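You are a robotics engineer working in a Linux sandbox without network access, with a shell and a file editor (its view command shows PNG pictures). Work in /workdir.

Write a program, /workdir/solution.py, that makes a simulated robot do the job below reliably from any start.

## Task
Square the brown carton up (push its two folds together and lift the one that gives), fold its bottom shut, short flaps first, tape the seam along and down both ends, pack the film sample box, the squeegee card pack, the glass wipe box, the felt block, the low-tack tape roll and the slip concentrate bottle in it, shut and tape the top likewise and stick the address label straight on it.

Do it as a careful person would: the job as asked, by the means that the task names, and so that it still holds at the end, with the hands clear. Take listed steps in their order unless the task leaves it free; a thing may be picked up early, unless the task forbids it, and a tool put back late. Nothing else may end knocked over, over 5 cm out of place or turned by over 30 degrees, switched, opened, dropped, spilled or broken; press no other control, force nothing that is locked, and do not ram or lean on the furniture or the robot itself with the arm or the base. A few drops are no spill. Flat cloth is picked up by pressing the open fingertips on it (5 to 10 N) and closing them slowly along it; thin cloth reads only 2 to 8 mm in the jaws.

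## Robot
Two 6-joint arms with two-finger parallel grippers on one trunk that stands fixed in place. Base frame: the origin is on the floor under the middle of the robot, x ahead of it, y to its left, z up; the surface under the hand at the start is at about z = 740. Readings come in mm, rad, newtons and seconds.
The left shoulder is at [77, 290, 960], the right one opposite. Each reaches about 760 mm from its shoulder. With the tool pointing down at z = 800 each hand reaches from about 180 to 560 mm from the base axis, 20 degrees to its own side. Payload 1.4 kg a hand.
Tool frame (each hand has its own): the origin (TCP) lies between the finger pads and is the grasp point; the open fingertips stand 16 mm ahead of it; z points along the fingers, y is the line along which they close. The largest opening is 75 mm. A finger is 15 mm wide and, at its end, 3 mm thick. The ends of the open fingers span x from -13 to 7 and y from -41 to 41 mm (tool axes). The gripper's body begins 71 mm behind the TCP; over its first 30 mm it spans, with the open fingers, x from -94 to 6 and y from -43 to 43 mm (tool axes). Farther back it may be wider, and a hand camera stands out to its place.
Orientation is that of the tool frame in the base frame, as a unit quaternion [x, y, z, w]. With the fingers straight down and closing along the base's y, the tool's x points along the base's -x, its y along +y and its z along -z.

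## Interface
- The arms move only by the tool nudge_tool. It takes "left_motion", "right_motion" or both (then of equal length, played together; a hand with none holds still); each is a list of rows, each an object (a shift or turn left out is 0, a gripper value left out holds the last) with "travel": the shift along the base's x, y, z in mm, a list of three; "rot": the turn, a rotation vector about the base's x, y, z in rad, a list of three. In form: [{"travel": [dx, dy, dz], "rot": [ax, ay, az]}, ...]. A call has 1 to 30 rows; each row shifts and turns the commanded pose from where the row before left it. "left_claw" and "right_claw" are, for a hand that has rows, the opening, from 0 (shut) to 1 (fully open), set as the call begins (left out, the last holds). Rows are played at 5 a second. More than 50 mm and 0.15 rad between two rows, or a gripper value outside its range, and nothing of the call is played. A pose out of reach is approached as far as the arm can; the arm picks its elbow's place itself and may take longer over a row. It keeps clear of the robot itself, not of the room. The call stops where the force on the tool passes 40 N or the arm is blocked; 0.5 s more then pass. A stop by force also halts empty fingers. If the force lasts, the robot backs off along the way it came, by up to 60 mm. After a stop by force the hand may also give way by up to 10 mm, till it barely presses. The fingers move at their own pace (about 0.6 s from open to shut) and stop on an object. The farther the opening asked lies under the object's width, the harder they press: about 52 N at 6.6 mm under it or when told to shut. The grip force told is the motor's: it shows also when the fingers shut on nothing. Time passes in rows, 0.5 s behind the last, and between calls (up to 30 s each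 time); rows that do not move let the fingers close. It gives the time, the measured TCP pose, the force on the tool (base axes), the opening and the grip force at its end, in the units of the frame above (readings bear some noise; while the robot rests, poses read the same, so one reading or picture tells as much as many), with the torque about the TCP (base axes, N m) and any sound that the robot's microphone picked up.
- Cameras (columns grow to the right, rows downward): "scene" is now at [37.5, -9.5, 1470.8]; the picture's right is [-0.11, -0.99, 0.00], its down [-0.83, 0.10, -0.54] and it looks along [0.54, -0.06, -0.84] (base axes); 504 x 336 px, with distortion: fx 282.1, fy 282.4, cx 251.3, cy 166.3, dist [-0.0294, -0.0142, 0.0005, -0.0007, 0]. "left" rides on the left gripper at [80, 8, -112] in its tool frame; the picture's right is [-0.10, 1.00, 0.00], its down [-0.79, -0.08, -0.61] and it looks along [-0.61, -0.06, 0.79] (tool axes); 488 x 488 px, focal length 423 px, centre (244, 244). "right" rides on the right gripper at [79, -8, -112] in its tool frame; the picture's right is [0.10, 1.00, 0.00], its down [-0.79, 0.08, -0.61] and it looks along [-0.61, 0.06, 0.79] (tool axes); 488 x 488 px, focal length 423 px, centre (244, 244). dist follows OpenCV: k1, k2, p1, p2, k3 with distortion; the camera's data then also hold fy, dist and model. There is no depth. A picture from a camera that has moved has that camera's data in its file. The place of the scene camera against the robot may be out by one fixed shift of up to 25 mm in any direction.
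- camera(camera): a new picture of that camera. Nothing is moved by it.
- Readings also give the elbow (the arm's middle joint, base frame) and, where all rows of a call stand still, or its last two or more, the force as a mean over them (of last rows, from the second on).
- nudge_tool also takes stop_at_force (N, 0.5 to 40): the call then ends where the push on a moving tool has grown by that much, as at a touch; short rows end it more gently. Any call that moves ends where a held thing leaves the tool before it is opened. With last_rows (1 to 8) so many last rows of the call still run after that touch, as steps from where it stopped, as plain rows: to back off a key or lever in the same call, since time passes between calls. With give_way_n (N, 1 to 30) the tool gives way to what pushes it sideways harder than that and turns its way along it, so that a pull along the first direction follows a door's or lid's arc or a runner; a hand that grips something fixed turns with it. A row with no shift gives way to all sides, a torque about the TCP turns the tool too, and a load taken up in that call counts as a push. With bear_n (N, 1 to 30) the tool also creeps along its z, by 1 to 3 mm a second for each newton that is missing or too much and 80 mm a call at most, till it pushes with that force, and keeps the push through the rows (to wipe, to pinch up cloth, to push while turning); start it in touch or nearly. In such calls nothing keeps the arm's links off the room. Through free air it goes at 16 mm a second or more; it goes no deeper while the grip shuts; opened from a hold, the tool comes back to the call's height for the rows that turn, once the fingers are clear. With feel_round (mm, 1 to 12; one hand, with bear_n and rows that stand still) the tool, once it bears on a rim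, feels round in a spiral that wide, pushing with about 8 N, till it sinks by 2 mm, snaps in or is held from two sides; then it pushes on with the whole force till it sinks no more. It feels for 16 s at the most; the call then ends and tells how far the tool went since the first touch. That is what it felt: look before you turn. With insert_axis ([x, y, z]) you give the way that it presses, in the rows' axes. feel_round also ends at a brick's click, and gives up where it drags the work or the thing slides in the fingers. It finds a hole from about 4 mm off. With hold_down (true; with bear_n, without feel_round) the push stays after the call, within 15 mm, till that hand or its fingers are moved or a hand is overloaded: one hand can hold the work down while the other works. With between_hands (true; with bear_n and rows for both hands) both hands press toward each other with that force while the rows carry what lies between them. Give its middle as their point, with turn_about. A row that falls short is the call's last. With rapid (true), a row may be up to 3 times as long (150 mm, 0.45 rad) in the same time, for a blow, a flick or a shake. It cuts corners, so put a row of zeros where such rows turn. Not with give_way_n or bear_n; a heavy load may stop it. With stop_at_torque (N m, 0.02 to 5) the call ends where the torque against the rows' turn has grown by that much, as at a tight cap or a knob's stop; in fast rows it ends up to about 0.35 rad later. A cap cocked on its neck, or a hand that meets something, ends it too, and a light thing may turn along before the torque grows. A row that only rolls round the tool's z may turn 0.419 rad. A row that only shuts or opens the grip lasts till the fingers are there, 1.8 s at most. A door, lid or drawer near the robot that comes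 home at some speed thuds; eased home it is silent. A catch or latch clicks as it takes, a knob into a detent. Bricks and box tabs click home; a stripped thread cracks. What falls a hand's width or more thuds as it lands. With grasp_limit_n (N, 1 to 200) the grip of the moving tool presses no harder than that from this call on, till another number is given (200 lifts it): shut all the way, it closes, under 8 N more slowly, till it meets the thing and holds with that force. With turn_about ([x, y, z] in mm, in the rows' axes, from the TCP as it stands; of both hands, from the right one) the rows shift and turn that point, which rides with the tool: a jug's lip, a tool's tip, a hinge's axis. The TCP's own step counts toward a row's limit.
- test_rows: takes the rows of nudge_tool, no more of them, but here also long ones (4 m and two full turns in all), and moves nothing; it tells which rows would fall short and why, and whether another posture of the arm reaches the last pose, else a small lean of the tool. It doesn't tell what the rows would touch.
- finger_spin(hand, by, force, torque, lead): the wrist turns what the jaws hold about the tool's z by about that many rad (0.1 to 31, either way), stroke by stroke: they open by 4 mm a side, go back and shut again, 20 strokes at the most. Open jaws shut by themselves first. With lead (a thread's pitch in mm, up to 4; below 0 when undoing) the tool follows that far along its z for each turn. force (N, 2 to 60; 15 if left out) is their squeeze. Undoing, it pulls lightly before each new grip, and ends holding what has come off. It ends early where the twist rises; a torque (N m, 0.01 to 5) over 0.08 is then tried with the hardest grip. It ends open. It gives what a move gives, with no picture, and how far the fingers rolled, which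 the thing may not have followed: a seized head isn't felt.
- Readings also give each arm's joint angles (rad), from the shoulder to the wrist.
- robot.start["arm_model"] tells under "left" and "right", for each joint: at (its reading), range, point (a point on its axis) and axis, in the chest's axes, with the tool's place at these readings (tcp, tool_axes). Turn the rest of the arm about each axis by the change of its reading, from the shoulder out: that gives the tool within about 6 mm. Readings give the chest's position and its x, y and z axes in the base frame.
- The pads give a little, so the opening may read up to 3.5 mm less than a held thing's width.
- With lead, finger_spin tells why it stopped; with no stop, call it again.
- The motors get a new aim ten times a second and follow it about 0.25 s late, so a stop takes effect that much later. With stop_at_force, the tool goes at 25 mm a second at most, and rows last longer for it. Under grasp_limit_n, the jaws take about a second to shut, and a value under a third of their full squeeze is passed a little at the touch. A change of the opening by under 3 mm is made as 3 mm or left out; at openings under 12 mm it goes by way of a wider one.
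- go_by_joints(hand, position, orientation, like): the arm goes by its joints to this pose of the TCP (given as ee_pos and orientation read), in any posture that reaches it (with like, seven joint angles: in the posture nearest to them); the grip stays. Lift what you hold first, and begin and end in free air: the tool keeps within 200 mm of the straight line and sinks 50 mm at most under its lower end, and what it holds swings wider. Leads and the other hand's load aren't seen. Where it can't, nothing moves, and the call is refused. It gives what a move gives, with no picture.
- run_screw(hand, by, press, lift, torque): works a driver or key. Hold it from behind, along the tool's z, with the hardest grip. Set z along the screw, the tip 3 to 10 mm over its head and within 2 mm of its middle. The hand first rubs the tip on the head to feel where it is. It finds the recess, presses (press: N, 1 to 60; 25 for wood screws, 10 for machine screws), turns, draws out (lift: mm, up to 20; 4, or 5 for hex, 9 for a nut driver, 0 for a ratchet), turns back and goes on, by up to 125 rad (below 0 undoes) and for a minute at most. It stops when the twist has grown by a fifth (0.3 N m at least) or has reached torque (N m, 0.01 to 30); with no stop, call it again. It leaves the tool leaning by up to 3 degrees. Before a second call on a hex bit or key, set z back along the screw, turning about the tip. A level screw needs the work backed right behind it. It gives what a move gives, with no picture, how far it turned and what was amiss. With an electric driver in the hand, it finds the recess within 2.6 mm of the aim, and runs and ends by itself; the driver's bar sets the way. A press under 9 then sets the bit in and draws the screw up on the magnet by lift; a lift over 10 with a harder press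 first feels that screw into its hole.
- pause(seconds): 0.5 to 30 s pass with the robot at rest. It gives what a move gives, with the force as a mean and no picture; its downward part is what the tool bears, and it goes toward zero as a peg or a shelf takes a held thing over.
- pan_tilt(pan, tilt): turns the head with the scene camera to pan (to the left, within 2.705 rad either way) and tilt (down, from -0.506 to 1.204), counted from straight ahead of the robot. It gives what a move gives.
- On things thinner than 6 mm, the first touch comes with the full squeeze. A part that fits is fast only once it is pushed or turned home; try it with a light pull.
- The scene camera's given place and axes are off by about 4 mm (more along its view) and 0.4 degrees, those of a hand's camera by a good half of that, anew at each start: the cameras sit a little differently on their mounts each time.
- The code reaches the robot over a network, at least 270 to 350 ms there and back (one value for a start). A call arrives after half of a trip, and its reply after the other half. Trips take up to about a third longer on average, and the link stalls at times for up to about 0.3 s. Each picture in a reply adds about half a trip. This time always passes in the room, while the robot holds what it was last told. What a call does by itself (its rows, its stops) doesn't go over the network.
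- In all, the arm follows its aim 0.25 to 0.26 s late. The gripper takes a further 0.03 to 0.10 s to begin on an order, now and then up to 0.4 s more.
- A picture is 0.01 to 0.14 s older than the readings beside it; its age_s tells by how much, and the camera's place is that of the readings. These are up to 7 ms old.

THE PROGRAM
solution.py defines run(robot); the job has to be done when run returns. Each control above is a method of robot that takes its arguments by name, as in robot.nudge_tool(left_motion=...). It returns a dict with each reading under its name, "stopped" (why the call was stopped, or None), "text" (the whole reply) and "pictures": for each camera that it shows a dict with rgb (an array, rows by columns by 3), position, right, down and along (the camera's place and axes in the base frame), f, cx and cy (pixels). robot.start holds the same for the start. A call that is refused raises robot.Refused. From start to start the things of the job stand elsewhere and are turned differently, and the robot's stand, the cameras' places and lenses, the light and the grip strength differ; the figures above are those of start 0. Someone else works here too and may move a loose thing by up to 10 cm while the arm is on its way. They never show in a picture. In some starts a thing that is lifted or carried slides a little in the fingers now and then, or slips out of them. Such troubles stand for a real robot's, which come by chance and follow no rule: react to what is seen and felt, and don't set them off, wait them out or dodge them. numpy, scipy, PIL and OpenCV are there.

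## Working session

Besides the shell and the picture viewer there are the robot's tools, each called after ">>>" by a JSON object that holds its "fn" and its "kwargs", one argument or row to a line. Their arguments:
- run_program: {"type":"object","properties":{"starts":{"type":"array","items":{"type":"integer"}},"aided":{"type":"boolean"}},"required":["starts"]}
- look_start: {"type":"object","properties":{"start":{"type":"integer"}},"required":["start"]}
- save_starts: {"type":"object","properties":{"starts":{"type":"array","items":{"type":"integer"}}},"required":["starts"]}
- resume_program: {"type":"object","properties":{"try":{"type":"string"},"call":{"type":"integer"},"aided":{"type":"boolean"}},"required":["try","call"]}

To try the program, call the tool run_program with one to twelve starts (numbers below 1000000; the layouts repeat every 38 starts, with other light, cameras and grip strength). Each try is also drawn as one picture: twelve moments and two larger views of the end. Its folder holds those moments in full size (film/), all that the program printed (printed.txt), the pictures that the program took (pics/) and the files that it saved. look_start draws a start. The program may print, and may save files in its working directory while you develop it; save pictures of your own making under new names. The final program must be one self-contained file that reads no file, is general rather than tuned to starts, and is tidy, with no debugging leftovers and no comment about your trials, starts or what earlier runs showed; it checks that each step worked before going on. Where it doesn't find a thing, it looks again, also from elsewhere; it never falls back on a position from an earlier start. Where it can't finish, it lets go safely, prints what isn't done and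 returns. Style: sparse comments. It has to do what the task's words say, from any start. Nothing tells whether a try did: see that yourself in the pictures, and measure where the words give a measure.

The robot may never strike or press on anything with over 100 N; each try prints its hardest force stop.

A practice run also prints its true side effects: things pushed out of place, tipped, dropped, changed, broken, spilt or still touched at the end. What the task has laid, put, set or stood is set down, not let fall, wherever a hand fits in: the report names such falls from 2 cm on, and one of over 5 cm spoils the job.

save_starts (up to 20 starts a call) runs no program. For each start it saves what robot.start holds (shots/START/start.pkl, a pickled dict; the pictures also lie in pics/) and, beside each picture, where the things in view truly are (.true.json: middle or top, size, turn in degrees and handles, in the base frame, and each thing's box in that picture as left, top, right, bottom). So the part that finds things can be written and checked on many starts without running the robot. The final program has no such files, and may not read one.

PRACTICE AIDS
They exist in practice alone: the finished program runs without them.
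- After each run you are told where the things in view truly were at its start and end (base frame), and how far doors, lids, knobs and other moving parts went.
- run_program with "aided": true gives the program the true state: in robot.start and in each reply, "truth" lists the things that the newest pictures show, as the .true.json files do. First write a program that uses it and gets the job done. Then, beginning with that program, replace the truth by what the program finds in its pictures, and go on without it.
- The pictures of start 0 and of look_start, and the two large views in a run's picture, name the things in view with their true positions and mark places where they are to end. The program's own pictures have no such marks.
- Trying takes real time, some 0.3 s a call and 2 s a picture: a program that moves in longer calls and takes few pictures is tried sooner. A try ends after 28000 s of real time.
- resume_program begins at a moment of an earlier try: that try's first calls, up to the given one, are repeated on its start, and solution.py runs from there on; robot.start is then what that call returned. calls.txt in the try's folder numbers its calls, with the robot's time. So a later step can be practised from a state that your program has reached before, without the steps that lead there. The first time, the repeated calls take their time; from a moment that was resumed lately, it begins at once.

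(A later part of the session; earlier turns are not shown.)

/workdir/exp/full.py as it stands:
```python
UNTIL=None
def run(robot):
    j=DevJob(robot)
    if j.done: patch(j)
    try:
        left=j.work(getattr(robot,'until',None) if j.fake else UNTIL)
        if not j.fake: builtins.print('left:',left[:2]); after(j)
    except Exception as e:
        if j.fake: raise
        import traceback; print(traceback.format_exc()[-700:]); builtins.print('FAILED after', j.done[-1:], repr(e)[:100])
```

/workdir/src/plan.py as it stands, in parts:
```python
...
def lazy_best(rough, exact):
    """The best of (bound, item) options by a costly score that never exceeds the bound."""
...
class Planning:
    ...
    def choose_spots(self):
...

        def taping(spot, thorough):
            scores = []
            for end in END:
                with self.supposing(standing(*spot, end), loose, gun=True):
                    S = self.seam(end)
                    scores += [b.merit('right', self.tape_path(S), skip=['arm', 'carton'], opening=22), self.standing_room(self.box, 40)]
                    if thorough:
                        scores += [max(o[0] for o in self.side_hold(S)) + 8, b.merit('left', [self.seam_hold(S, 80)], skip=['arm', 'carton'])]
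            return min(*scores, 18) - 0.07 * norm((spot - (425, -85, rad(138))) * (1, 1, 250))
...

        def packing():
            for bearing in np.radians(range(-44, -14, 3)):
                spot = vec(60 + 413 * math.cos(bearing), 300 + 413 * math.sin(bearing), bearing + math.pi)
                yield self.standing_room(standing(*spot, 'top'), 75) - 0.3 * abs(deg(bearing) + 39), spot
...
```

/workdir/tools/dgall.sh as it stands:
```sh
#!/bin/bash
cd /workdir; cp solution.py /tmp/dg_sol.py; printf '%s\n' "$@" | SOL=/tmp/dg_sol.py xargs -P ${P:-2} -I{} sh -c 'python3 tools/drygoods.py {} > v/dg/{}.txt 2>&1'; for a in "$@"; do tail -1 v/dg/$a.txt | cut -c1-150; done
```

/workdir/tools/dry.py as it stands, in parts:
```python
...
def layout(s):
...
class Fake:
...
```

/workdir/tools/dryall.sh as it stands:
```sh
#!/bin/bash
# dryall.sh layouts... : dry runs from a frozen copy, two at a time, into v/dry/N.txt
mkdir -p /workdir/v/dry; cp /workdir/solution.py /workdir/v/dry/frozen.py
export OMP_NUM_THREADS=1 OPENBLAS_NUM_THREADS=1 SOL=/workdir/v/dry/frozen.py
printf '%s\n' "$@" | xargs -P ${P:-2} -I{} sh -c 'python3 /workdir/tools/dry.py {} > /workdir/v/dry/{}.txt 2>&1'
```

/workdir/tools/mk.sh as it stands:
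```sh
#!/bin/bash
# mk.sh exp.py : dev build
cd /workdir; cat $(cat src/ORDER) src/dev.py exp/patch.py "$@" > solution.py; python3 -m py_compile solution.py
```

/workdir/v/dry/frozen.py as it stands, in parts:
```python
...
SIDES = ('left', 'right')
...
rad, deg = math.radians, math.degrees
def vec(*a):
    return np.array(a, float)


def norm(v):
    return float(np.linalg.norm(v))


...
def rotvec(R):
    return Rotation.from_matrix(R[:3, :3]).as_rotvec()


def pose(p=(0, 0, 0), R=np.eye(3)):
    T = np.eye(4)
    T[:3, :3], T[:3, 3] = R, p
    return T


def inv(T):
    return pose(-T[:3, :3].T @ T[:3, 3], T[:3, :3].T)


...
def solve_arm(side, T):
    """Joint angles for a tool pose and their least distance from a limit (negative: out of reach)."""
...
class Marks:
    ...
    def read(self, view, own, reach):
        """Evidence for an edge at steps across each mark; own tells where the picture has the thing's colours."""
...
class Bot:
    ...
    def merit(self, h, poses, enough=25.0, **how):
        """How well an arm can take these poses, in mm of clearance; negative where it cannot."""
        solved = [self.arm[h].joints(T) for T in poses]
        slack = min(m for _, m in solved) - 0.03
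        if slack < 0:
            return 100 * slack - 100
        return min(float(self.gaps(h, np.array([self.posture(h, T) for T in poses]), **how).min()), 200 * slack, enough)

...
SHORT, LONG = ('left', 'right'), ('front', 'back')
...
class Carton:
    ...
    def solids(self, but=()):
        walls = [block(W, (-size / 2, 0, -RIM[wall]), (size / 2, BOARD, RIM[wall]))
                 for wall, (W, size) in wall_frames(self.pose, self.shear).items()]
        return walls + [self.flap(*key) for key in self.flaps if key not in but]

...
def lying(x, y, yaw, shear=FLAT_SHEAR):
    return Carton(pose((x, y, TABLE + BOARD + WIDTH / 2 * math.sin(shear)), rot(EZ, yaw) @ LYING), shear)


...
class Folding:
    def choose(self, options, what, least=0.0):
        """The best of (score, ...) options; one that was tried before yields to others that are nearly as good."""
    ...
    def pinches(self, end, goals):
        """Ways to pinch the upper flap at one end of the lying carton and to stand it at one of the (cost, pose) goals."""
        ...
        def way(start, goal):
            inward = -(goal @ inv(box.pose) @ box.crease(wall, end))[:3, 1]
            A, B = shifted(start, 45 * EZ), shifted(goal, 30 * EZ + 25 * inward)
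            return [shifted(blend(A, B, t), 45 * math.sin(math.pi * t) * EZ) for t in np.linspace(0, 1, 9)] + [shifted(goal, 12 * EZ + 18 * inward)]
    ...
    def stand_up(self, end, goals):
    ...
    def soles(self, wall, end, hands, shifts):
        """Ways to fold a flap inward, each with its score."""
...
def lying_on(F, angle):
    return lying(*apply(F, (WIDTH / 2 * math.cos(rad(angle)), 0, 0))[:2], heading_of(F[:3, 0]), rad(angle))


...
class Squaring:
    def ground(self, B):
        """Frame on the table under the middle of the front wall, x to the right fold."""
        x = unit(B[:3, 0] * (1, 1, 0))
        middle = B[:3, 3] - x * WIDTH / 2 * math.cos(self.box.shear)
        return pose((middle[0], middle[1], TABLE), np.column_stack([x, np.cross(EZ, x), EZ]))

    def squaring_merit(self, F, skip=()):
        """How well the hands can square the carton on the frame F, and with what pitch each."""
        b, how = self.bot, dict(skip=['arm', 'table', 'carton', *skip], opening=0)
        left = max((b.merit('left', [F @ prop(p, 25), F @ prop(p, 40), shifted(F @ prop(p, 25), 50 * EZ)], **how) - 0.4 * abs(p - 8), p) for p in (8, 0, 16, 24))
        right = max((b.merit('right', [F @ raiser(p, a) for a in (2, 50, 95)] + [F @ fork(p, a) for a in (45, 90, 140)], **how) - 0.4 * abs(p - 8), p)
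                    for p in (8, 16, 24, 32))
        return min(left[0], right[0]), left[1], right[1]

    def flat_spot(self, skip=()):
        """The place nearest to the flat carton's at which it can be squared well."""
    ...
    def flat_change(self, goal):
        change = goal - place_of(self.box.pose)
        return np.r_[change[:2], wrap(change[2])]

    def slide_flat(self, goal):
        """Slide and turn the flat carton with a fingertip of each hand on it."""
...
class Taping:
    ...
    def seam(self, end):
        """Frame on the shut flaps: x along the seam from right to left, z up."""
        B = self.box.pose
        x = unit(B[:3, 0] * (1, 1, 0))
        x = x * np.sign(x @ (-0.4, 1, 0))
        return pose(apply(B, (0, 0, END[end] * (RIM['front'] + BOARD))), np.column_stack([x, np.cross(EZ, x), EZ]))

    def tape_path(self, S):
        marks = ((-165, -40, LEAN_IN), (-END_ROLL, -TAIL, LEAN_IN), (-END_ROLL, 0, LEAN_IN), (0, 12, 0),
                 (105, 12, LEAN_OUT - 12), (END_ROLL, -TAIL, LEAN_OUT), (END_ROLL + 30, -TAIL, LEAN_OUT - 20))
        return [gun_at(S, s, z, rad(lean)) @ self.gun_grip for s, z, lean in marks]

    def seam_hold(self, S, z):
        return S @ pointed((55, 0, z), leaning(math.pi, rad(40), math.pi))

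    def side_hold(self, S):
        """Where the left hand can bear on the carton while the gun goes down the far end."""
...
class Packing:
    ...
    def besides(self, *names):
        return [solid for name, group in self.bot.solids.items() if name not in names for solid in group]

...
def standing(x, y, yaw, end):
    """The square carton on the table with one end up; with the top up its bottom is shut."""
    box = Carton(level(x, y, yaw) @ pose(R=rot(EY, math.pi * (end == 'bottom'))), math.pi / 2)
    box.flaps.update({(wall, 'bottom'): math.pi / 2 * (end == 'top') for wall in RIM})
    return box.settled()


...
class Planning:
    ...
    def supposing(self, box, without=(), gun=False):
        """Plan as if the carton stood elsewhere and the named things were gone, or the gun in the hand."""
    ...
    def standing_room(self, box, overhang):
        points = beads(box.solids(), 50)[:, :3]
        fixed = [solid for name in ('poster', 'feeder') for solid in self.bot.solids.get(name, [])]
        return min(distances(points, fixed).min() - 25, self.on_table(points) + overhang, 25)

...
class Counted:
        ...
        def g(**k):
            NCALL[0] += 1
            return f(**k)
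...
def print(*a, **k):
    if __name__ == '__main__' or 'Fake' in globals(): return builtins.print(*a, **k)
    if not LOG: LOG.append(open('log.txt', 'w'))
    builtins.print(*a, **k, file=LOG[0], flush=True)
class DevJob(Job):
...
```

```bash
cd /workdir; tools/e <<'E'
sub('square','''            if room - toll > best[0]:
                best = max(best, (min(room, self.squaring_merit(self.ground(lying(*x).pose), skip)[0]) - toll, x), key=rating)
''','''            F = self.ground(lying(*x).pose)
            if room - toll > best[0]:
                room = min(room, self.squaring_merit(F, skip)[0])
            if room - toll > best[0] + 1:
                with self.supposing(lying_on(F, 86), skip):
                    room = min(room, max((way[0] + 5 for way in self.pinches('bottom', self.tape_spot)), default=-100))
                best = max(best, (room - toll, x), key=rating)
''')
sub('square','''        others = [s for name, group in self.bot.solids.items() if name not in ('carton', *skip) for s in group]
''','''        others = self.besides('carton', *skip)
''')
sub('fold','''    def pinches(self, end, goals):
        """Ways to pinch the upper flap at one end of the lying carton and to stand it at one of the (cost, pose) goals."""''','''    def pinches(self, end, spot):
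        """Ways to pinch the upper flap at one end of the lying carton and to stand it on or near a spot."""''')
sub('fold','''        goals = [(cost, goal) for cost, goal in goals if norm(rotvec(goal @ inv(box.pose))) < 2.1]
''','''        offsets = np.array([(0, 0, 0), (0, 0, -0.14), (-20, 0, 0), (15, -15, -0.14), (-45, -10, 0), (-70, -40, -0.1)])
        goals = [(0.25 * norm(d * (1, 1, 150)), standing(*(spot + d + (0, 0, half)), end)) for d in offsets for half in (0, math.pi)]
        goals = [(cost, goal.pose) for cost, goal in goals if norm(rotvec(goal.pose @ inv(box.pose))) < 2.1 and self.standing_room(goal, 75) > -20]
''')
sub('fold','''            first = min(b.merit(h, [grip], skip=['carton', 'arm']), b.merit(h, [grip @ pose((0, 0, -55))], opening=60, skip=['arm']))
            for cost, goal in goals if first > 0 else []:
                path = [T @ held for T in way(grip @ inv(held), goal)]
                score = min(first, b.merit(h, path + [goal @ held @ pose((0, 0, -40))], skip=['carton', 'arm']))
                yield''','''            ends = [(cost, goal) for cost, goal in goals if solve_arm(h, goal @ held)[1] > 0]
            if not ends or solve_arm(h, grip)[1] < 0:
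                continue
            room = min(b.merit(h, [grip], skip=['carton', 'arm']), b.merit(h, [grip @ pose((0, 0, -55))], opening=60, skip=['arm']))
            for cost, goal in ends if room > 0 else []:
                path = [T @ held for T in way(grip @ inv(held), goal)]
                score = min(room, b.merit(h, path + [goal @ held @ pose((0, 0, -40))], skip=['carton', 'arm']))
                yield''')
sub('fold','''    def stand_up(self, end, goals):''','''    def stand_up(self, end, spot):''')
sub('fold','''self.choose(self.pinches(end, goals), 'stand the carton up', -8)''','''self.choose(self.pinches(end, spot), 'stand the carton up', -20)''')
sub('job','''                offsets = [vec(0, 0, 0), vec(0, 0, -0.14), vec(-20, 0, 0), vec(15, -15, -0.14)]
                self.stand_up(end, [(0.25 * norm(d * (1, 1, 150)), standing(*(spot + d + (0, 0, half)), end).pose) for d in offsets for half in (0, math.pi)])
''','''                self.stand_up(end, spot)
''')
sub('job','''            goal = self.flat_spot()
            if shear < 10 and norm(self.flat_change(goal) * (1, 1, 150)) > 20:
                self.slide_flat(goal)
''','''            if shear < 10 and norm(self.flat_change(self.flat_goal) * (1, 1, 150)) > 20:
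                self.flat_goal = self.flat_spot()
            if shear < 10 and norm(self.flat_change(self.flat_goal) * (1, 1, 150)) > 20:
                self.slide_flat(self.flat_goal)
''')
E
(P=2 tools/dryall.sh 23 28 > /dev/null 2>&1); for a in 23 28; do grep "spot\|stand the\|TROUBLE\|dry:\|plan the" v/dry/$a.txt | cut -c1-200; done
```

```text
   flat spot 13.635241934601275 [395.   10.   -1.6] [410.   10.   -1.4]
   spots [410.  10. -80.] [505.  -5. 144.] [385.4  45.7 142. ]
CK plan the work 4s cpu 10
   flat spot 13.635241934601275 [395.   10.   -1.6] [410.   10.   -1.4]
   choose stand the carton up [15.9, 'left', 25, 30, -40]
TROUBLE found no way to fold a short bottom flap after ['stand it bottom up']
dry: 58 calls, 140 s sim, 22.6 s cpu
   flat spot 12.99112791262375 [328.1 -27.9  -1.6] [390.  -10.   -1.6]
   spots [390. -10. -90.] [445. -45. 144.] [385.4  45.7 142. ]
CK plan the work 4s cpu 10
   flat spot 14.196817321879509 [328.1 -27.9  -1.6] [370.  -10.   -1.6]
   choose stand the carton up [17.1, 'left', 25, 30, 0]
   choose stand the carton up [21.6, 'left', 25, 15, 0]
dry: 443 calls, 1088 s sim, 60.0 s cpu
```

```bash
cd /workdir; cat > /tmp/t.py <<'E'
import sys
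sys.argv=sys.argv[:1]
exec(open('/workdir/tools/dry.py').read())
import builtins
for a in range(38):
    T=layout(a); builtins.print(a,np.round(T['address label']['centre'][:2]).astype(int).tolist(),end=' ')
F=Fake('23'); j=DevJob(F); b=j.bot; loose=['gun']+[g.name for g in j.goods]
builtins.print([ (s[0][:3,3].round(),s[1]) for s in b.solids['feeder']])
for ang in (126,135,144,153):
  builtins.print(ang)
  for x in range(365,506,20):
    o=[]
    for y in range(-145,40,20):
        with j.supposing(standing(x,y,rad(ang),'top'),loose,gun=True):
            S=j.seam('top'); m=[b.merit('right',[T],skip=['arm','carton'],opening=22) for T in j.tape_path(S)]; k=int(np.argmin(m))
            f=b.merit('right',j.tape_path(S),skip=['arm','carton','feeder'],opening=22)
            o.append('%4d%s%d'%(max(m[k],-99),'f' if f>m[k]+1 else ':',k))
    builtins.print(x,*o)
E
python3 /tmp/t.py; grep -n "feeder" src/label.py
```

```text
0 [630, -435] 1 [680, -285] 2 [630, -335] 3 [784, -308] 4 [630, -385] 5 [530, -385] 6 [545, -377] 7 [530, -435] 8 [637, -379] 9 [574, -303] 10 [560, -321] 11 [610, -419] 12 [513, -348] 13 [580, -324] 14 [589, -400] 15 [630, -285] 16 [659, -443] 17 [735, -216] 18 [563, -246] 19 [608, -233] 20 [580, -385] 21 [580, -385] 22 [680, -435] 23 [580, -235] 24 [563, -291] 25 [689, -268] 26 [591, -247] 27 [663, -374] 28 [517, -273] 29 [589, -422] 30 [695, -444] 31 [568, -334] 32 [585, -332] 33 [594, -267] 34 [637, -378] 35 [580, -335] 36 [630, -235] 37 [622, -407] [(array([ 606., -235.,  778.]), array([59. , 60. , 37.5]))]
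126
365   -7:5   -7:5   -7:5   -9:5  -10:5  -10:5  -11:5  -12:5  -18:5  -25:5
385    8:5    8:5    7:5    5:5    3:5    2:5    1:5   -3:5   -8:5  -11:5
405    6f1    2f1    0f1    0f1    0f1    0f1    0f1    0f1    0f1    0:5
425   -2f0   -6f1   -6f1   -6f1   -6f1   -6f1   -6f1   -5f1    0f1    4f1
445  -21f0  -21f0  -21f0  -21f0  -21f0  -12f0   -6f1   -6f1    0f1    4f1
465  -21f0  -21f0  -21f0  -21f0  -21f0  -20f0   -8f0   -6f1    0f1    4f1
485  -38f1  -38f1  -38f1  -21f0  -21f0  -21f0   -8f0   -6f1    0f1    4f1
505  -39f1  -39f1  -39f1  -36f1  -21f0  -21f0   -8f0   -6f1    0f1    4f1
135
365   -9:5  -22:5  -23:5  -23:5  -23:5  -23:5  -22:5  -21:5  -21:5  -21:5
385    0f1   -2:5   -3:5   -3:5   -3:5   -5:5   -6:5   -7:5   -8:5   -9:5
405   -6f1   -6f1   -6f1   -6f1   -6f1   -6f1   -5f1    0f1    4:5    0:5
425  -20f0  -20f0  -20f0  -20f0  -14f0   -6f1   -5f1    0f1    6f1    9:5
445  -21f0  -21f0  -21f0  -21f0  -21f0  -12f0   -5f1    0f1    6f1   19:0
465  -32f1  -32f1  -26f1  -21f0  -21f0  -12f0   -5f1    0f1    6f1   19f0
485  -39f1  -39f1  -34f1  -24f1  -21f0  -12f0   -5f1    0f1    6f1   21f0
505  -39f1  -39f1  -39f1  -24f1  -21f0  -12f0   -5f1    0f1    7f1   21f1
144
365  -99:6   -1:1   -8:5  -23:5  -30:5  -30:5  -30:5  -30:5  -30:5  -28:5
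385  -99:5   -6f1   -6f1   -7:5  -10:5  -10:5  -10:5  -11:5  -12:5  -13:5
405  -99:5  -16f0  -16f0  -12f0   -6f1   -4f1    0f1    3:5    2:5    0:5
425  -99:5  -21f0  -21f0  -20f0  -14f0   -4f1    0f1   12f1   17:5   15:5
445  -99:5  -24f1  -21f0  -21f0  -14f0   -4f1    0f1   12f1   24:0   25:0
465  -39f1  -29f1  -28f1  -21f0  -14f0   -4f1    0f1   12f1   25:0   22:0
485  -39f1  -39f1  -30f1  -21f0  -14f0   -4f1    2f1   13f1   18:0    5:0
505  -39f1  -39f1  -30f1  -21f0  -14f0   -4f1    7f1   16:1    5:1   -8:0
153
365  -99:5  -99:5  -99:5  -11:5  -11:5  -15:5  -30:5  -31:5  -31:5  -31:5
385  -99:5  -99:5  -99:5   -6f1   -1f1   -3:5  -11:5  -11:5  -11:5  -11:5
405  -99:5  -99:5  -99:5  -12f0   -1f1    6f1    8:5    8:5    6:5    5:5
425  -99:5  -99:5  -99:5  -12f0   -1f1    6f1   16:5   23:5   24:5   20:5
445  -99:5  -99:5  -99:5  -12f0   -1f1    6f1   17:5   20:0   17:0   17:0
465  -99:5  -99:5  -99:5  -12f0   -1f1    7f1   19:0    5:0    0:0    0:0
485  -99:0  -99:5  -99:5  -12f0   -1f1   12f1   10:1   -7:0  -17:0  -17:0
505  -99:0  -99:0  -99:0  -99:0  -99:0  -99:0  -99:0  -99:0  -99:0  -99:0
22:        self.bot.solids['feeder'] = [block(L, (-33, -60, -75), (85, 60, 0))]
54:        """Pinch the label's free end and peel it off the feeder."""
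```

```bash
cd /workdir; python3 - <<'E'
s=open('src/plan.py').read()
a=s.index('        def taping(spot, thorough):'); b=s.index('        def packing():')
s=s[:a]+'''        def toll(spot):
            return 0.07 * norm((spot - (425, -85, rad(138))) * (1, 1, 250))

        def roughly(spot):
            with self.supposing(standing(*spot, 'top'), loose, gun=True):
                room = b.merit('right', self.tape_path(self.seam('top')), skip=['arm', 'carton'], opening=22)
                return min(room, self.standing_room(self.box, 40), 18) - toll(spot), spot

        def thoroughly(bound, spot):
            with self.supposing(standing(*spot, 'top'), loose, gun=True):
                S = self.seam('top')
                room = min(max(way[0] for way in self.side_hold(S)) + 8, b.merit('left', [self.seam_hold(S, 80)], skip=['arm', 'carton']))
            with self.supposing(standing(*spot, 'top'), loose):
                for wall in SHORT if room > -10 else []:
                    room = min(room, max(way[0] for way in self.soles(wall, 'top', SIDES, [0])) + 14)
            return min(bound, room - toll(spot))
        spots = [vec(x, y, rad(a)) for x in range(405, 526, 20) for y in range(-145, 40, 20) for a in (126, 132, 138, 144, 151)]
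        self.tape_spot, = self.choose([lazy_best(map(roughly, spots), thoroughly)], 'tape the carton here', -15)

'''+s[b:]
open('src/plan.py','w').write(s)
E
tools/mk.sh exp/full.py; (P=2 tools/dryall.sh 23 18 > /dev/null 2>&1); for a in 23 18; do grep "spot\|here\|TROUBLE\|dry:\|plan the" v/dry/$a.txt | cut -c1-200; done
```

```text
   choose tape the carton here [8.8]
   choose pack the carton here [24.7]
   flat spot 18.6 [395.   10.   -1.6] [395.   10.   -1.6]
   spots [395.  10. -90.] [425. -25. 151.] [385.4  45.7 142. ]
CK plan the work 4s cpu 12
dry: 426 calls, 1079 s sim, 57.3 s cpu
   choose tape the carton here [8.9]
   choose pack the carton here [24.7]
   flat spot 14.23747982204441 [402.5 -56.5  -2. ] [410.  -70.   -1.7]
   spots [ 410.  -70. -100.] [465. -45. 151.] [385.4  45.7 142. ]
CK plan the work 4s cpu 26
   flat spot 14.23747982204441 [402.5 -56.5  -2. ] [410.  -70.   -1.7]
dry: 445 calls, 1110 s sim, 78.4 s cpu
```

```bash
cd /workdir
(P=1 nohup tools/dryall.sh $(seq 0 37) > /dev/null 2>&1 &)
```

```text
(no output)
```

>>> {"fn": "run_program", "kwargs": {
  "starts": [38,41,42,43,44,45],
  "aided": true
}}

```text
start 38: the program ran to its end; ended at 649 s after 309 calls; force stops 0; side effects: none; picture: runs/070_start38/film.png
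truly, at the start (base frame, mm): brown carton middle [445.0, -115.0, 742.0], turned -90.0 degrees; film sample box middle [670.0, 211.0, 758.0], turned -158.0 degrees; brown carton inside top [400.0, -115.0, 818.0], turned -90.0 degrees; squeegee card pack middle [492.0, 97.0, 749.0], turned -65.0 degrees; glass wipe box middle [366.0, 216.0, 754.0], turned -145.0 degrees; felt block middle [645.0, -32.0, 752.0], turned -114.0 degrees; low-tack tape roll middle [477.0, 298.0, 749.0], turned -98.0 degrees; slip concentrate bottle middle [394.0, 91.0, 775.0], turned 23.0 degrees; address label middle [630.0, -435.0, 815.0], turned -90.0 degrees; brown carton back bottom flap middle [356.0, -265.0, 751.0], turned to 0.0 degrees (shut 90.0, open 0.0); brown carton front bottom flap middle [356.0, -115.0, 742.0], turned to 0.0 degrees (shut 90.0, open 0.0); brown carton back wall middle [445.0, -265.0, 751.0], turned to 178.0 degrees (shut 90.0, open 0.0); brown carton left bottom flap middle [360.0, -80.0, 748.0], turned to 0.0 degrees (shut 90.0, open 0.0); brown carton left wall middle [445.0, -80.0, 748.0], turned to 2.0 degrees (shut 90.0, open 0.0); brown carton back top flap middle [534.0, -265.0, 751.0], turned to 0.0 degrees (shut 90.0, open 0.0); brown carton front top flap middle [534.0, -115.0, 742.0], turned to 0.0 degrees (shut 90.0, open 0.0)
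truly, at the end (base frame, mm): brown carton middle [434.0, -131.0, 742.0], turned -89.0 degrees; film sample box middle [670.0, 211.0, 758.0], turned -158.0 degrees; squeegee card pack middle [373.0, 387.0, 749.0], turned 16.0 degrees; glass wipe box middle [432.0, 200.0, 754.0], turned 165.0 degrees; felt block middle [522.0, 153.0, 752.0], turned -93.0 degrees; low-tack tape roll middle [477.0, 298.0, 749.0], turned -98.0 degrees; slip concentrate bottle middle [317.0, 231.0, 775.0], turned 40.0 degrees; address label middle [630.0, -435.0, 815.0], turned -90.0 degrees; brown carton back bottom flap middle [345.0, -149.0, 897.0], turned to -4.2 degrees (shut 90.0, open 0.0); brown carton left bottom flap middle [347.0, -29.0, 818.0], turned to 0.0 degrees (shut 90.0, open 0.0); brown carton back wall middle [434.0, -148.0, 895.0], turned to 96.5 degrees (shut 90.0, open 0.0); brown carton left wall middle [432.0, -28.0, 818.0], turned to 83.5 degrees (shut 90.0, open 0.0); brown carton front bottom flap middle [345.0, -133.0, 742.0], turned to 1.0 degrees (shut 90.0, open 0.0); brown carton right bottom flap middle [351.0, -253.0, 818.0], turned to -0.0 degrees (shut 90.0, open 0.0); brown carton back top flap middle [523.0, -146.0, 895.0], turned to 0.0 degrees (shut 90.0, open 0.0); brown carton right wall middle [436.0, -251.0, 818.0], turned to 83.5 degrees (shut 90.0, open 0.0)
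truly, parts that move: brown carton back bottom flap turns from 90 (shut) to 0 (open) degrees: 0 at the start, -4.5 to 0 on the way, -4.2 at the end; brown carton front bottom flap turns from 90 (shut) to 0 (open) degrees: 0 at the start, 0 to 1.2 on the way, 1 at the end; brown carton back wall turns from 90 (shut) to 0 (open) degrees: 178 at the start, 45 to 178 on the way, 96.5 at the end; brown carton left bottom flap turns from 90 (shut) to 0 (open) degrees: 0 at the start, 0 to 0 on the way, 0 at the end; brown carton left wall turns from 90 (shut) to 0 (open) degrees: 2 at the start, 2 to 135 on the way, 83.5 at the end; brown carton back top flap turns from 90 (shut) to 0 (open) degrees: 0 at the start, 0 to 0 on the way, 0 at the end; brown carton front top flap turns from 90 (shut) to 0 (open) degrees: 0 at the start, 0 to 1.3 on the way, 1.3 at the end; brown carton left top flap turns from 90 (shut) to 0 (open) degrees: 0 at the start, 0 to 2.8 on the way, 1.2 at the end
TROUBLE 556s stand it bottom up the flap is not in the fingers
TROUBLE 586s stand it bottom up the flap is not in the fingers
TROUBLE 619s stand it bottom up the flap is not in the fingers
TROUBLE 649s stand it bottom up the flap is not in the fingers
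FAILED after ['square the carton up'] RuntimeError('too many')

start 41: the program ran to its end; ended at 1207 s after 562 calls; force stops 0; side effects: kit carton back bottom is still touched; kit carton front bottom is still touched; kit gun is still touched; picture: runs/070_start41/film.png
truly, at the start (base frame, mm): film sample box middle [553.0, 242.0, 758.0], turned 75.0 degrees; brown carton inside top [449.0, 1.0, 818.0], turned -96.0 degrees; squeegee card pack middle [699.0, 427.0, 749.0], turned 20.0 degrees; glass wipe box middle [424.0, 176.0, 754.0], turned -72.0 degrees; felt block middle [541.0, 425.0, 752.0], turned 23.0 degrees; low-tack tape roll middle [647.0, 230.0, 749.0], turned 164.0 degrees; slip concentrate bottle middle [445.0, 307.0, 775.0], turned -88.0 degrees; brown carton back bottom flap middle [389.0, -144.0, 751.0], turned to 0.0 degrees (shut 90.0, open 0.0); brown carton front bottom flap middle [405.0, 5.0, 742.0], turned to 0.0 degrees (shut 90.0, open 0.0); brown carton left bottom flap middle [412.0, 40.0, 748.0], turned to 0.0 degrees (shut 90.0, open 0.0); brown carton back wall middle [478.0, -153.0, 751.0], turned to 178.0 degrees (shut 90.0, open 0.0); brown carton left wall middle [497.0, 31.0, 748.0], turned to 2.0 degrees (shut 90.0, open 0.0); brown carton back top flap middle [566.0, -162.0, 751.0], turned to 0.0 degrees (shut 90.0, open 0.0); brown carton front top flap middle [582.0, -13.0, 742.0], turned to 0.0 degrees (shut 90.0, open 0.0); brown carton left top flap middle [581.0, 22.0, 748.0], turned to 0.0 degrees (shut 90.0, open 0.0); red tape gun middle [556.0, -361.0, 769.0], turned 8.0 degrees
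truly, at the end (base frame, mm): brown carton middle [428.0, -116.0, 866.0], turned -47.0 degrees; film sample box middle [426.0, 494.0, 758.0], turned 57.0 degrees; glass wipe box middle [501.0, 327.0, 754.0], turned 3.0 degrees; slip concentrate bottle middle [407.0, 357.0, 775.0], turned -80.0 degrees; address label middle [784.0, -308.0, 815.0], turned -99.0 degrees; brown carton left bottom flap middle [434.0, -10.0, 913.0], turned to 90.1 degrees (shut 90.0, open 0.0); brown carton left wall middle [408.0, 18.0, 866.0], turned to 89.6 degrees (shut 90.0, open 0.0); red tape gun middle [518.0, -107.0, 1073.0], turned -47.0 degrees; brown carton front bottom flap middle [456.0, -90.0, 917.0], turned to 90.4 degrees (shut 90.0, open 0.0); brown carton back bottom flap middle [513.0, -38.0, 916.0], turned to 90.3 degrees (shut 90.0, open 0.0); brown carton back wall middle [541.0, -12.0, 866.0], turned to 90.4 degrees (shut 90.0, open 0.0); brown carton left top flap middle [408.0, 17.0, 781.0], turned to 0.7 degrees (shut 90.0, open 0.0); brown carton front top flap middle [428.0, -117.0, 778.0], turned to -0.5 degrees (shut 90.0, open 0.0); carton leaflet middle [827.0, 122.0, 873.0], turned -93.0 degrees
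truly, parts that move: brown carton back bottom flap turns from 90 (shut) to 0 (open) degrees: 0 at the start, -15.4 to 90.3 on the way, 90.3 at the end; brown carton front bottom flap turns from 90 (shut) to 0 (open) degrees: 0 at the start, -0.2 to 91 on the way, 90.4 at the end; brown carton left bottom flap turns from 90 (shut) to 0 (open) degrees: 0 at the start, -0.4 to 107.9 on the way, 90.1 at the end; brown carton back wall turns from 90 (shut) to 0 (open) degrees: 178 at the start, 45 to 178 on the way, 90.4 at the end; brown carton left wall turns from 90 (shut) to 0 (open) degrees: 2 at the start, 2 to 135 on the way, 89.6 at the end; brown carton back top flap turns from 90 (shut) to 0 (open) degrees: 0 at the start, -0.1 to 5.4 on the way, 1.3 at the end; brown carton front top flap turns from 90 (shut) to 0 (open) degrees: 0 at the start, -6.4 to 5.6 on the way, -0.5 at the end; brown carton left top flap turns from 90 (shut) to 0 (open) degrees: 0 at the start, 0 to 3.2 on the way, 0.7 at the end
TROUBLE 733s fold and tape the bottom the tape does not hold the bottom shut
TROUBLE 966s fold and tape the bottom the tape does not hold the bottom shut
TROUBLE 1129s fold and tape the bottom the tape does not hold the bottom shut
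TROUBLE 1207s fold and tape the bottom the roller has left its track
FAILED after ['stand it bottom up'] RuntimeError('too many')

start 42: the program ran to its end; ended at 917 s after 393 calls; force stops 0; side effects: none; picture: runs/070_start42/film.png
truly, at the start (base frame, mm): film sample box middle [682.0, 218.0, 758.0], turned 11.0 degrees; brown carton inside top [446.0, -83.0, 818.0], turned -112.0 degrees; squeegee card pack middle [639.0, 43.0, 749.0], turned -116.0 degrees; glass wipe box middle [459.0, 336.0, 754.0], turned 40.0 degrees; felt block middle [412.0, 164.0, 752.0], turned 161.0 degrees; low-tack tape roll middle [530.0, 143.0, 749.0], turned 161.0 degrees; slip concentrate bottle middle [583.0, 304.0, 775.0], turned 172.0 degrees; address label middle [630.0, -385.0, 815.0], turned -90.0 degrees; brown carton back bottom flap middle [349.0, -206.0, 751.0], turned to 0.0 degrees (shut 90.0, open 0.0); brown carton front bottom flap middle [405.0, -67.0, 742.0], turned to 0.0 degrees (shut 90.0, open 0.0); brown carton left bottom flap middle [422.0, -35.0, 748.0], turned to 0.0 degrees (shut 90.0, open 0.0); brown carton back wall middle [431.0, -239.0, 751.0], turned to 178.0 degrees (shut 90.0, open 0.0); brown carton left wall middle [501.0, -67.0, 748.0], turned to 2.0 degrees (shut 90.0, open 0.0); brown carton back top flap middle [514.0, -272.0, 751.0], turned to 0.0 degrees (shut 90.0, open 0.0); brown carton front top flap middle [570.0, -133.0, 742.0], turned to 0.0 degrees (shut 90.0, open 0.0); brown carton left top flap middle [579.0, -99.0, 748.0], turned to 0.0 degrees (shut 90.0, open 0.0)
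truly, at the end (base frame, mm): brown carton middle [376.0, -134.0, 866.0], turned -38.0 degrees; film sample box middle [682.0, 218.0, 758.0], turned 11.0 degrees; brown carton inside top [424.0, -73.0, 911.0], turned -38.0 degrees; squeegee card pack middle [421.0, 441.0, 749.0], turned -159.0 degrees; glass wipe box middle [459.0, 336.0, 754.0], turned 40.0 degrees; felt block middle [353.0, 256.0, 752.0], turned 171.0 degrees; low-tack tape roll middle [527.0, 152.0, 749.0], turned 149.0 degrees; slip concentrate bottle middle [583.0, 304.0, 775.0], turned 172.0 degrees; address label middle [630.0, -385.0, 815.0], turned -90.0 degrees; red tape gun middle [431.0, -545.0, 769.0], turned 36.0 degrees; brown carton front bottom flap middle [400.0, -104.0, 917.0], turned to 90.4 degrees (shut 90.0, open 0.0); brown carton front top flap middle [377.0, -133.0, 778.0], turned to 1.6 degrees (shut 90.0, open 0.0)
truly, parts that move: brown carton back bottom flap turns from 90 (shut) to 0 (open) degrees: 0 at the start, -13.9 to 90.3 on the way, 89.7 at the end; brown carton front bottom flap turns from 90 (shut) to 0 (open) degrees: 0 at the start, -0.1 to 90.7 on the way, 90.4 at the end; brown carton left bottom flap turns from 90 (shut) to 0 (open) degrees: 0 at the start, -0.6 to 99.6 on the way, 90 at the end; brown carton back wall turns from 90 (shut) to 0 (open) degrees: 178 at the start, 45 to 178 on the way, 91.2 at the end; brown carton left wall turns from 90 (shut) to 0 (open) degrees: 2 at the start, 2 to 135 on the way, 89 at the end; brown carton back top flap turns from 90 (shut) to 0 (open) degrees: 0 at the start, 0 to 4.5 on the way, 4.4 at the end; brown carton front top flap turns from 90 (shut) to 0 (open) degrees: 0 at the start, -10.4 to 2.3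 on the way, 1.6 at the end; brown carton left top flap turns from 90 (shut) to 0 (open) degrees: 0 at the start, -0.1 to 1 on the way, 0.6 at the end
TROUBLE 674s fold and tape the bottom the tape does not hold the bottom shut
TROUBLE 901s fold and tape the bottom found no way to set the right bottom flap
TROUBLE 906s fold and tape the bottom found no way to set the right bottom flap
TROUBLE 914s fold and tape the bottom found no way to set the right bottom flap
FAILED after ['stand it bottom up'] RuntimeError('too many')

start 43: the program ran to its end; ended at 2245 s after 977 calls; force stops 0; side effects: none; picture: runs/070_start43/film.png
truly, at the start (base frame, mm): brown carton middle [345.0, -65.0, 742.0], turned -90.0 degrees; film sample box middle [461.0, 288.0, 758.0], turned -123.0 degrees; brown carton inside top [300.0, -65.0, 818.0], turned -90.0 degrees; squeegee card pack middle [600.0, 233.0, 749.0], turned 119.0 degrees; glass wipe box middle [242.0, 185.0, 754.0], turned -163.0 degrees; felt block middle [354.0, 253.0, 752.0], turned 131.0 degrees; low-tack tape roll middle [409.0, 97.0, 749.0], turned 161.0 degrees; slip concentrate bottle middle [243.0, 292.0, 775.0], turned -102.0 degrees; address label middle [530.0, -385.0, 815.0], turned -90.0 degrees; brown carton back wall middle [345.0, -215.0, 751.0], turned to 178.0 degrees (shut 90.0, open 0.0); brown carton back bottom flap middle [256.0, -215.0, 751.0], turned to 0.0 degrees (shut 90.0, open 0.0); brown carton front bottom flap middle [256.0, -65.0, 742.0], turned to 0.0 degrees (shut 90.0, open 0.0); brown carton left wall middle [345.0, -30.0, 748.0], turned to 2.0 degrees (shut 90.0, open 0.0); brown carton left bottom flap middle [260.0, -30.0, 748.0], turned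 to 0.0 degrees (shut 90.0, open 0.0); brown carton back top flap middle [434.0, -215.0, 751.0], turned to 0.0 degrees (shut 90.0, open 0.0); brown carton front top flap middle [434.0, -65.0, 742.0], turned to 0.0 degrees (shut 90.0, open 0.0)
truly, at the end (base frame, mm): brown carton middle [369.0, -144.0, 866.0], turned -42.0 degrees; film sample box middle [527.0, 362.0, 758.0], turned -123.0 degrees; brown carton inside top [420.0, -87.0, 911.0], turned -42.0 degrees; squeegee card pack middle [602.0, 239.0, 749.0], turned 122.0 degrees; glass wipe box middle [362.0, 423.0, 754.0], turned 171.0 degrees; felt block middle [350.0, 257.0, 752.0], turned 133.0 degrees; low-tack tape roll middle [466.0, 264.0, 749.0], turned 145.0 degrees; slip concentrate bottle middle [243.0, 292.0, 775.0], turned -102.0 degrees; address label middle [530.0, -385.0, 815.0], turned -90.0 degrees; red tape gun middle [338.0, -553.0, 769.0], turned 35.0 degrees; brown carton front bottom flap middle [395.0, -116.0, 917.0], turned to 90.2 degrees (shut 90.0, open 0.0); label feeder middle [556.0, -385.0, 777.0], turned -90.0 degrees; brown carton front top flap middle [369.0, -144.0, 778.0], turned to 0.8 degrees (shut 90.0, open 0.0); brown carton right wall middle [504.0, -162.0, 866.0], turned to 90.2 degrees (shut 90.0, open 0.0)
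truly, parts that move: brown carton back wall turns from 90 (shut) to 0 (open) degrees: 178 at the start, 45 to 178 on the way, 89.9 at the end; brown carton back bottom flap turns from 90 (shut) to 0 (open) degrees: 0 at the start, -13.8 to 90.3 on the way, 90.2 at the end; brown carton front bottom flap turns from 90 (shut) to 0 (open) degrees: 0 at the start, -0.1 to 90.7 on the way, 90.2 at the end; brown carton left wall turns from 90 (shut) to 0 (open) degrees: 2 at the start, 2 to 135 on the way, 90.2 at the end; brown carton left bottom flap turns from 90 (shut) to 0 (open) degrees: 0 at the start, -1.7 to 98.2 on the way, 89.9 at the end; brown carton back top flap turns from 90 (shut) to 0 (open) degrees: 0 at the start, 0 to 18.8 on the way, 8.2 at the end; brown carton front top flap turns from 90 (shut) to 0 (open) degrees: 0 at the start, -10.4 to 9.9 on the way, 0.8 at the end; brown carton left top flap turns from 90 (shut) to 0 (open) degrees: 0 at the start, 0 to 2.1 on the way, 0.6 at the end
TROUBLE 1052s fold and tape the bottom the roller has left its track
TROUBLE 1678s fold and tape the bottom the bottom flaps do not stay folded
TROUBLE 2047s fold and tape the bottom the roller has left its track
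TROUBLE 2244s fold and tape the bottom the tape does not hold the bottom shut
FAILED after ['stand it bottom up'] RuntimeError('too many')

start 44: the program ran to its end; ended at 1478 s after 577 calls; force stops 0; side effects: none; picture: runs/070_start44/film.png
truly, at the start (base frame, mm): brown carton middle [381.0, -24.0, 742.0], turned -109.0 degrees; film sample box middle [420.0, 435.0, 758.0], turned 107.0 degrees; brown carton inside top [339.0, -9.0, 818.0], turned -109.0 degrees; squeegee card pack middle [454.0, 217.0, 749.0], turned -155.0 degrees; glass wipe box middle [263.0, 162.0, 754.0], turned -83.0 degrees; felt block middle [235.0, 289.0, 752.0], turned -136.0 degrees; low-tack tape roll middle [604.0, 267.0, 749.0], turned -85.0 degrees; slip concentrate bottle middle [501.0, 311.0, 775.0], turned -6.0 degrees; address label middle [545.0, -377.0, 815.0], turned -93.0 degrees; brown carton back bottom flap middle [248.0, -136.0, 751.0], turned to 0.0 degrees (shut 90.0, open 0.0); brown carton front bottom flap middle [297.0, 5.0, 742.0], turned to 0.0 degrees (shut 90.0, open 0.0); brown carton left bottom flap middle [312.0, 37.0, 748.0], turned to 0.0 degrees (shut 90.0, open 0.0); brown carton back wall middle [332.0, -165.0, 751.0], turned to 178.0 degrees (shut 90.0, open 0.0); brown carton left wall middle [392.0, 9.0, 748.0], turned to 2.0 degrees (shut 90.0, open 0.0); brown carton back top flap middle [415.0, -195.0, 751.0], turned to 0.0 degrees (shut 90.0, open 0.0); brown carton front top flap middle [465.0, -53.0, 742.0], turned to 0.0 degrees (shut 90.0, open 0.0)
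truly, at the end (base frame, mm): brown carton middle [395.0, -121.0, 866.0], turned -37.0 degrees; film sample box middle [420.0, 435.0, 758.0], turned 107.0 degrees; brown carton inside top [442.0, -59.0, 911.0], turned -37.0 degrees; squeegee card pack middle [536.0, 419.0, 749.0], turned -165.0 degrees; glass wipe box middle [304.0, 486.0, 754.0], turned 69.0 degrees; felt block middle [235.0, 289.0, 752.0], turned -136.0 degrees; low-tack tape roll middle [604.0, 267.0, 749.0], turned -85.0 degrees; slip concentrate bottle middle [501.0, 311.0, 775.0], turned -6.0 degrees; address label middle [545.0, -377.0, 815.0], turned -93.0 degrees; brown carton right bottom flap middle [502.0, -104.0, 909.0], turned to 95.4 degrees (shut 90.0, open 0.0); brown carton right wall middle [532.0, -128.0, 866.0], turned to 88.8 degrees (shut 90.0, open 0.0); brown carton front bottom flap middle [419.0, -90.0, 917.0], turned to 90.3 degrees (shut 90.0, open 0.0); brown carton back bottom flap middle [468.0, -30.0, 917.0], turned to 89.1 degrees (shut 90.0, open 0.0); brown carton back wall middle [490.0, 0.0, 866.0], turned to 91.2 degrees (shut 90.0, open 0.0); brown carton left bottom flap middle [384.0, -16.0, 913.0], turned to 90.0 degrees (shut 90.0, open 0.0); brown carton front top flap middle [396.0, -120.0, 778.0], turned to 0.5 degrees (shut 90.0, open 0.0)
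truly, parts that move: brown carton back bottom flap turns from 90 (shut) to 0 (open) degrees: 0 at the start, -16.2 to 90.3 on the way, 89.1 at the end; brown carton front bottom flap turns from 90 (shut) to 0 (open) degrees: 0 at the start, -0.4 to 90.8 on the way, 90.3 at the end; brown carton left bottom flap turns from 90 (shut) to 0 (open) degrees: 0 at the start, -0.3 to 103.4 on the way, 90 at the end; brown carton back wall turns from 90 (shut) to 0 (open) degrees: 178 at the start, 45 to 178 on the way, 91.2 at the end; brown carton left wall turns from 90 (shut) to 0 (open) degrees: 2 at the start, 2 to 135 on the way, 88.8 at the end; brown carton back top flap turns from 90 (shut) to 0 (open) degrees: 0 at the start, 0 to 3.5 on the way, 0.8 at the end; brown carton front top flap turns from 90 (shut) to 0 (open) degrees: 0 at the start, -10.6 to 2.2 on the way, 0.5 at the end; brown carton left top flap turns from 90 (shut) to 0 (open) degrees: 0 at the start, 0 to 3.1 on the way, 0.7 at the end
TROUBLE 510s fold and tape the bottom no free way for the right arm
TROUBLE 719s fold and tape the bottom the tape does not hold the bottom shut
TROUBLE 838s fold and tape the bottom the roller has left its track
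TROUBLE 1478s fold and tape the bottom the bottom flaps do not stay folded
FAILED after ['stand it bottom up'] RuntimeError('too many')

start 45: the program ran to its end; ended at 420 s after 194 calls; force stops 1, the hardest at 40 N; side effects: none; picture: runs/070_start45/film.png
truly, at the start (base frame, mm): brown carton middle [345.0, -115.0, 742.0], turned -90.0 degrees; film sample box middle [547.0, -60.0, 758.0], turned 67.0 degrees; brown carton inside top [300.0, -115.0, 818.0], turned -90.0 degrees; squeegee card pack middle [472.0, 118.0, 749.0], turned -122.0 degrees; glass wipe box middle [488.0, 256.0, 754.0], turned 115.0 degrees; felt block middle [412.0, 291.0, 752.0], turned -76.0 degrees; low-tack tape roll middle [578.0, 72.0, 749.0], turned -121.0 degrees; slip concentrate bottle middle [252.0, 143.0, 775.0], turned 88.0 degrees; address label middle [530.0, -435.0, 815.0], turned -90.0 degrees; brown carton back bottom flap middle [256.0, -265.0, 751.0], turned to 0.0 degrees (shut 90.0, open 0.0); brown carton back wall middle [345.0, -265.0, 751.0], turned to 178.0 degrees (shut 90.0, open 0.0); brown carton front bottom flap middle [256.0, -115.0, 742.0], turned to 0.0 degrees (shut 90.0, open 0.0); brown carton left bottom flap middle [260.0, -80.0, 748.0], turned to 0.0 degrees (shut 90.0, open 0.0); brown carton left wall middle [345.0, -80.0, 748.0], turned to 2.0 degrees (shut 90.0, open 0.0); brown carton back top flap middle [434.0, -265.0, 751.0], turned to 0.0 degrees (shut 90.0, open 0.0); brown carton left top flap middle [430.0, -80.0, 748.0], turned to 0.0 degrees (shut 90.0, open 0.0)
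truly, at the end (base frame, mm): brown carton middle [362.0, -122.0, 866.0], turned -41.0 degrees; film sample box middle [326.0, 375.0, 758.0], turned -164.0 degrees; brown carton inside top [413.0, -64.0, 911.0], turned -41.0 degrees; squeegee card pack middle [506.0, 377.0, 749.0], turned -170.0 degrees; glass wipe box middle [488.0, 256.0, 754.0], turned 115.0 degrees; felt block middle [412.0, 291.0, 752.0], turned -76.0 degrees; low-tack tape roll middle [635.0, 219.0, 749.0], turned -80.0 degrees; slip concentrate bottle middle [252.0, 143.0, 775.0], turned 88.0 degrees; address label middle [530.0, -435.0, 815.0], turned -90.0 degrees; red tape gun middle [369.0, -546.0, 769.0], turned 2.0 degrees; brown carton front bottom flap middle [363.0, -122.0, 955.0], turned to 1.2 degrees (shut 90.0, open 0.0); label feeder middle [556.0, -435.0, 777.0], turned -90.0 degrees; brown carton right bottom flap middle [508.0, -150.0, 951.0], turned to -0.0 degrees (shut 90.0, open 0.0); brown carton front top flap middle [363.0, -122.0, 778.0], turned to 1.2 degrees (shut 90.0, open 0.0)
truly, parts that move: brown carton back bottom flap turns from 90 (shut) to 0 (open) degrees: 0 at the start, -17.5 to 1.5 on the way, -3.1 at the end; brown carton back wall turns from 90 (shut) to 0 (open) degrees: 178 at the start, 45 to 178 on the way, 102.7 at the end; brown carton front bottom flap turns from 90 (shut) to 0 (open) degrees: 0 at the start, -0.1 to 1.3 on the way, 1.2 at the end; brown carton left bottom flap turns from 90 (shut) to 0 (open) degrees: 0 at the start, 0 to 0.4 on the way, 0.4 at the end; brown carton left wall turns from 90 (shut) to 0 (open) degrees: 2 at the start, 2 to 135 on the way, 77.3 at the end; brown carton back top flap turns from 90 (shut)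 to 0 (open) degrees: 0 at the start, 0 to 0.5 on the way, 0.5 at the end; brown carton left top flap turns from 90 (shut) to 0 (open) degrees: 0 at the start, 0 to 2.4 on the way, 1.2 at the end; brown carton front top flap turns from 90 (shut) to 0 (open) degrees: 0 at the start, 0 to 1.2 on the way, 1.2 at the end
TROUBLE 390s fold and tape the bottom found no way to fold a short bottom flap
TROUBLE 398s fold and tape the bottom found no way to fold a short bottom flap
TROUBLE 408s fold and tape the bottom found no way to fold a short bottom flap
TROUBLE 417s fold and tape the bottom found no way to fold a short bottom flap
FAILED after ['stand it bottom up'] RuntimeError('too many')
```

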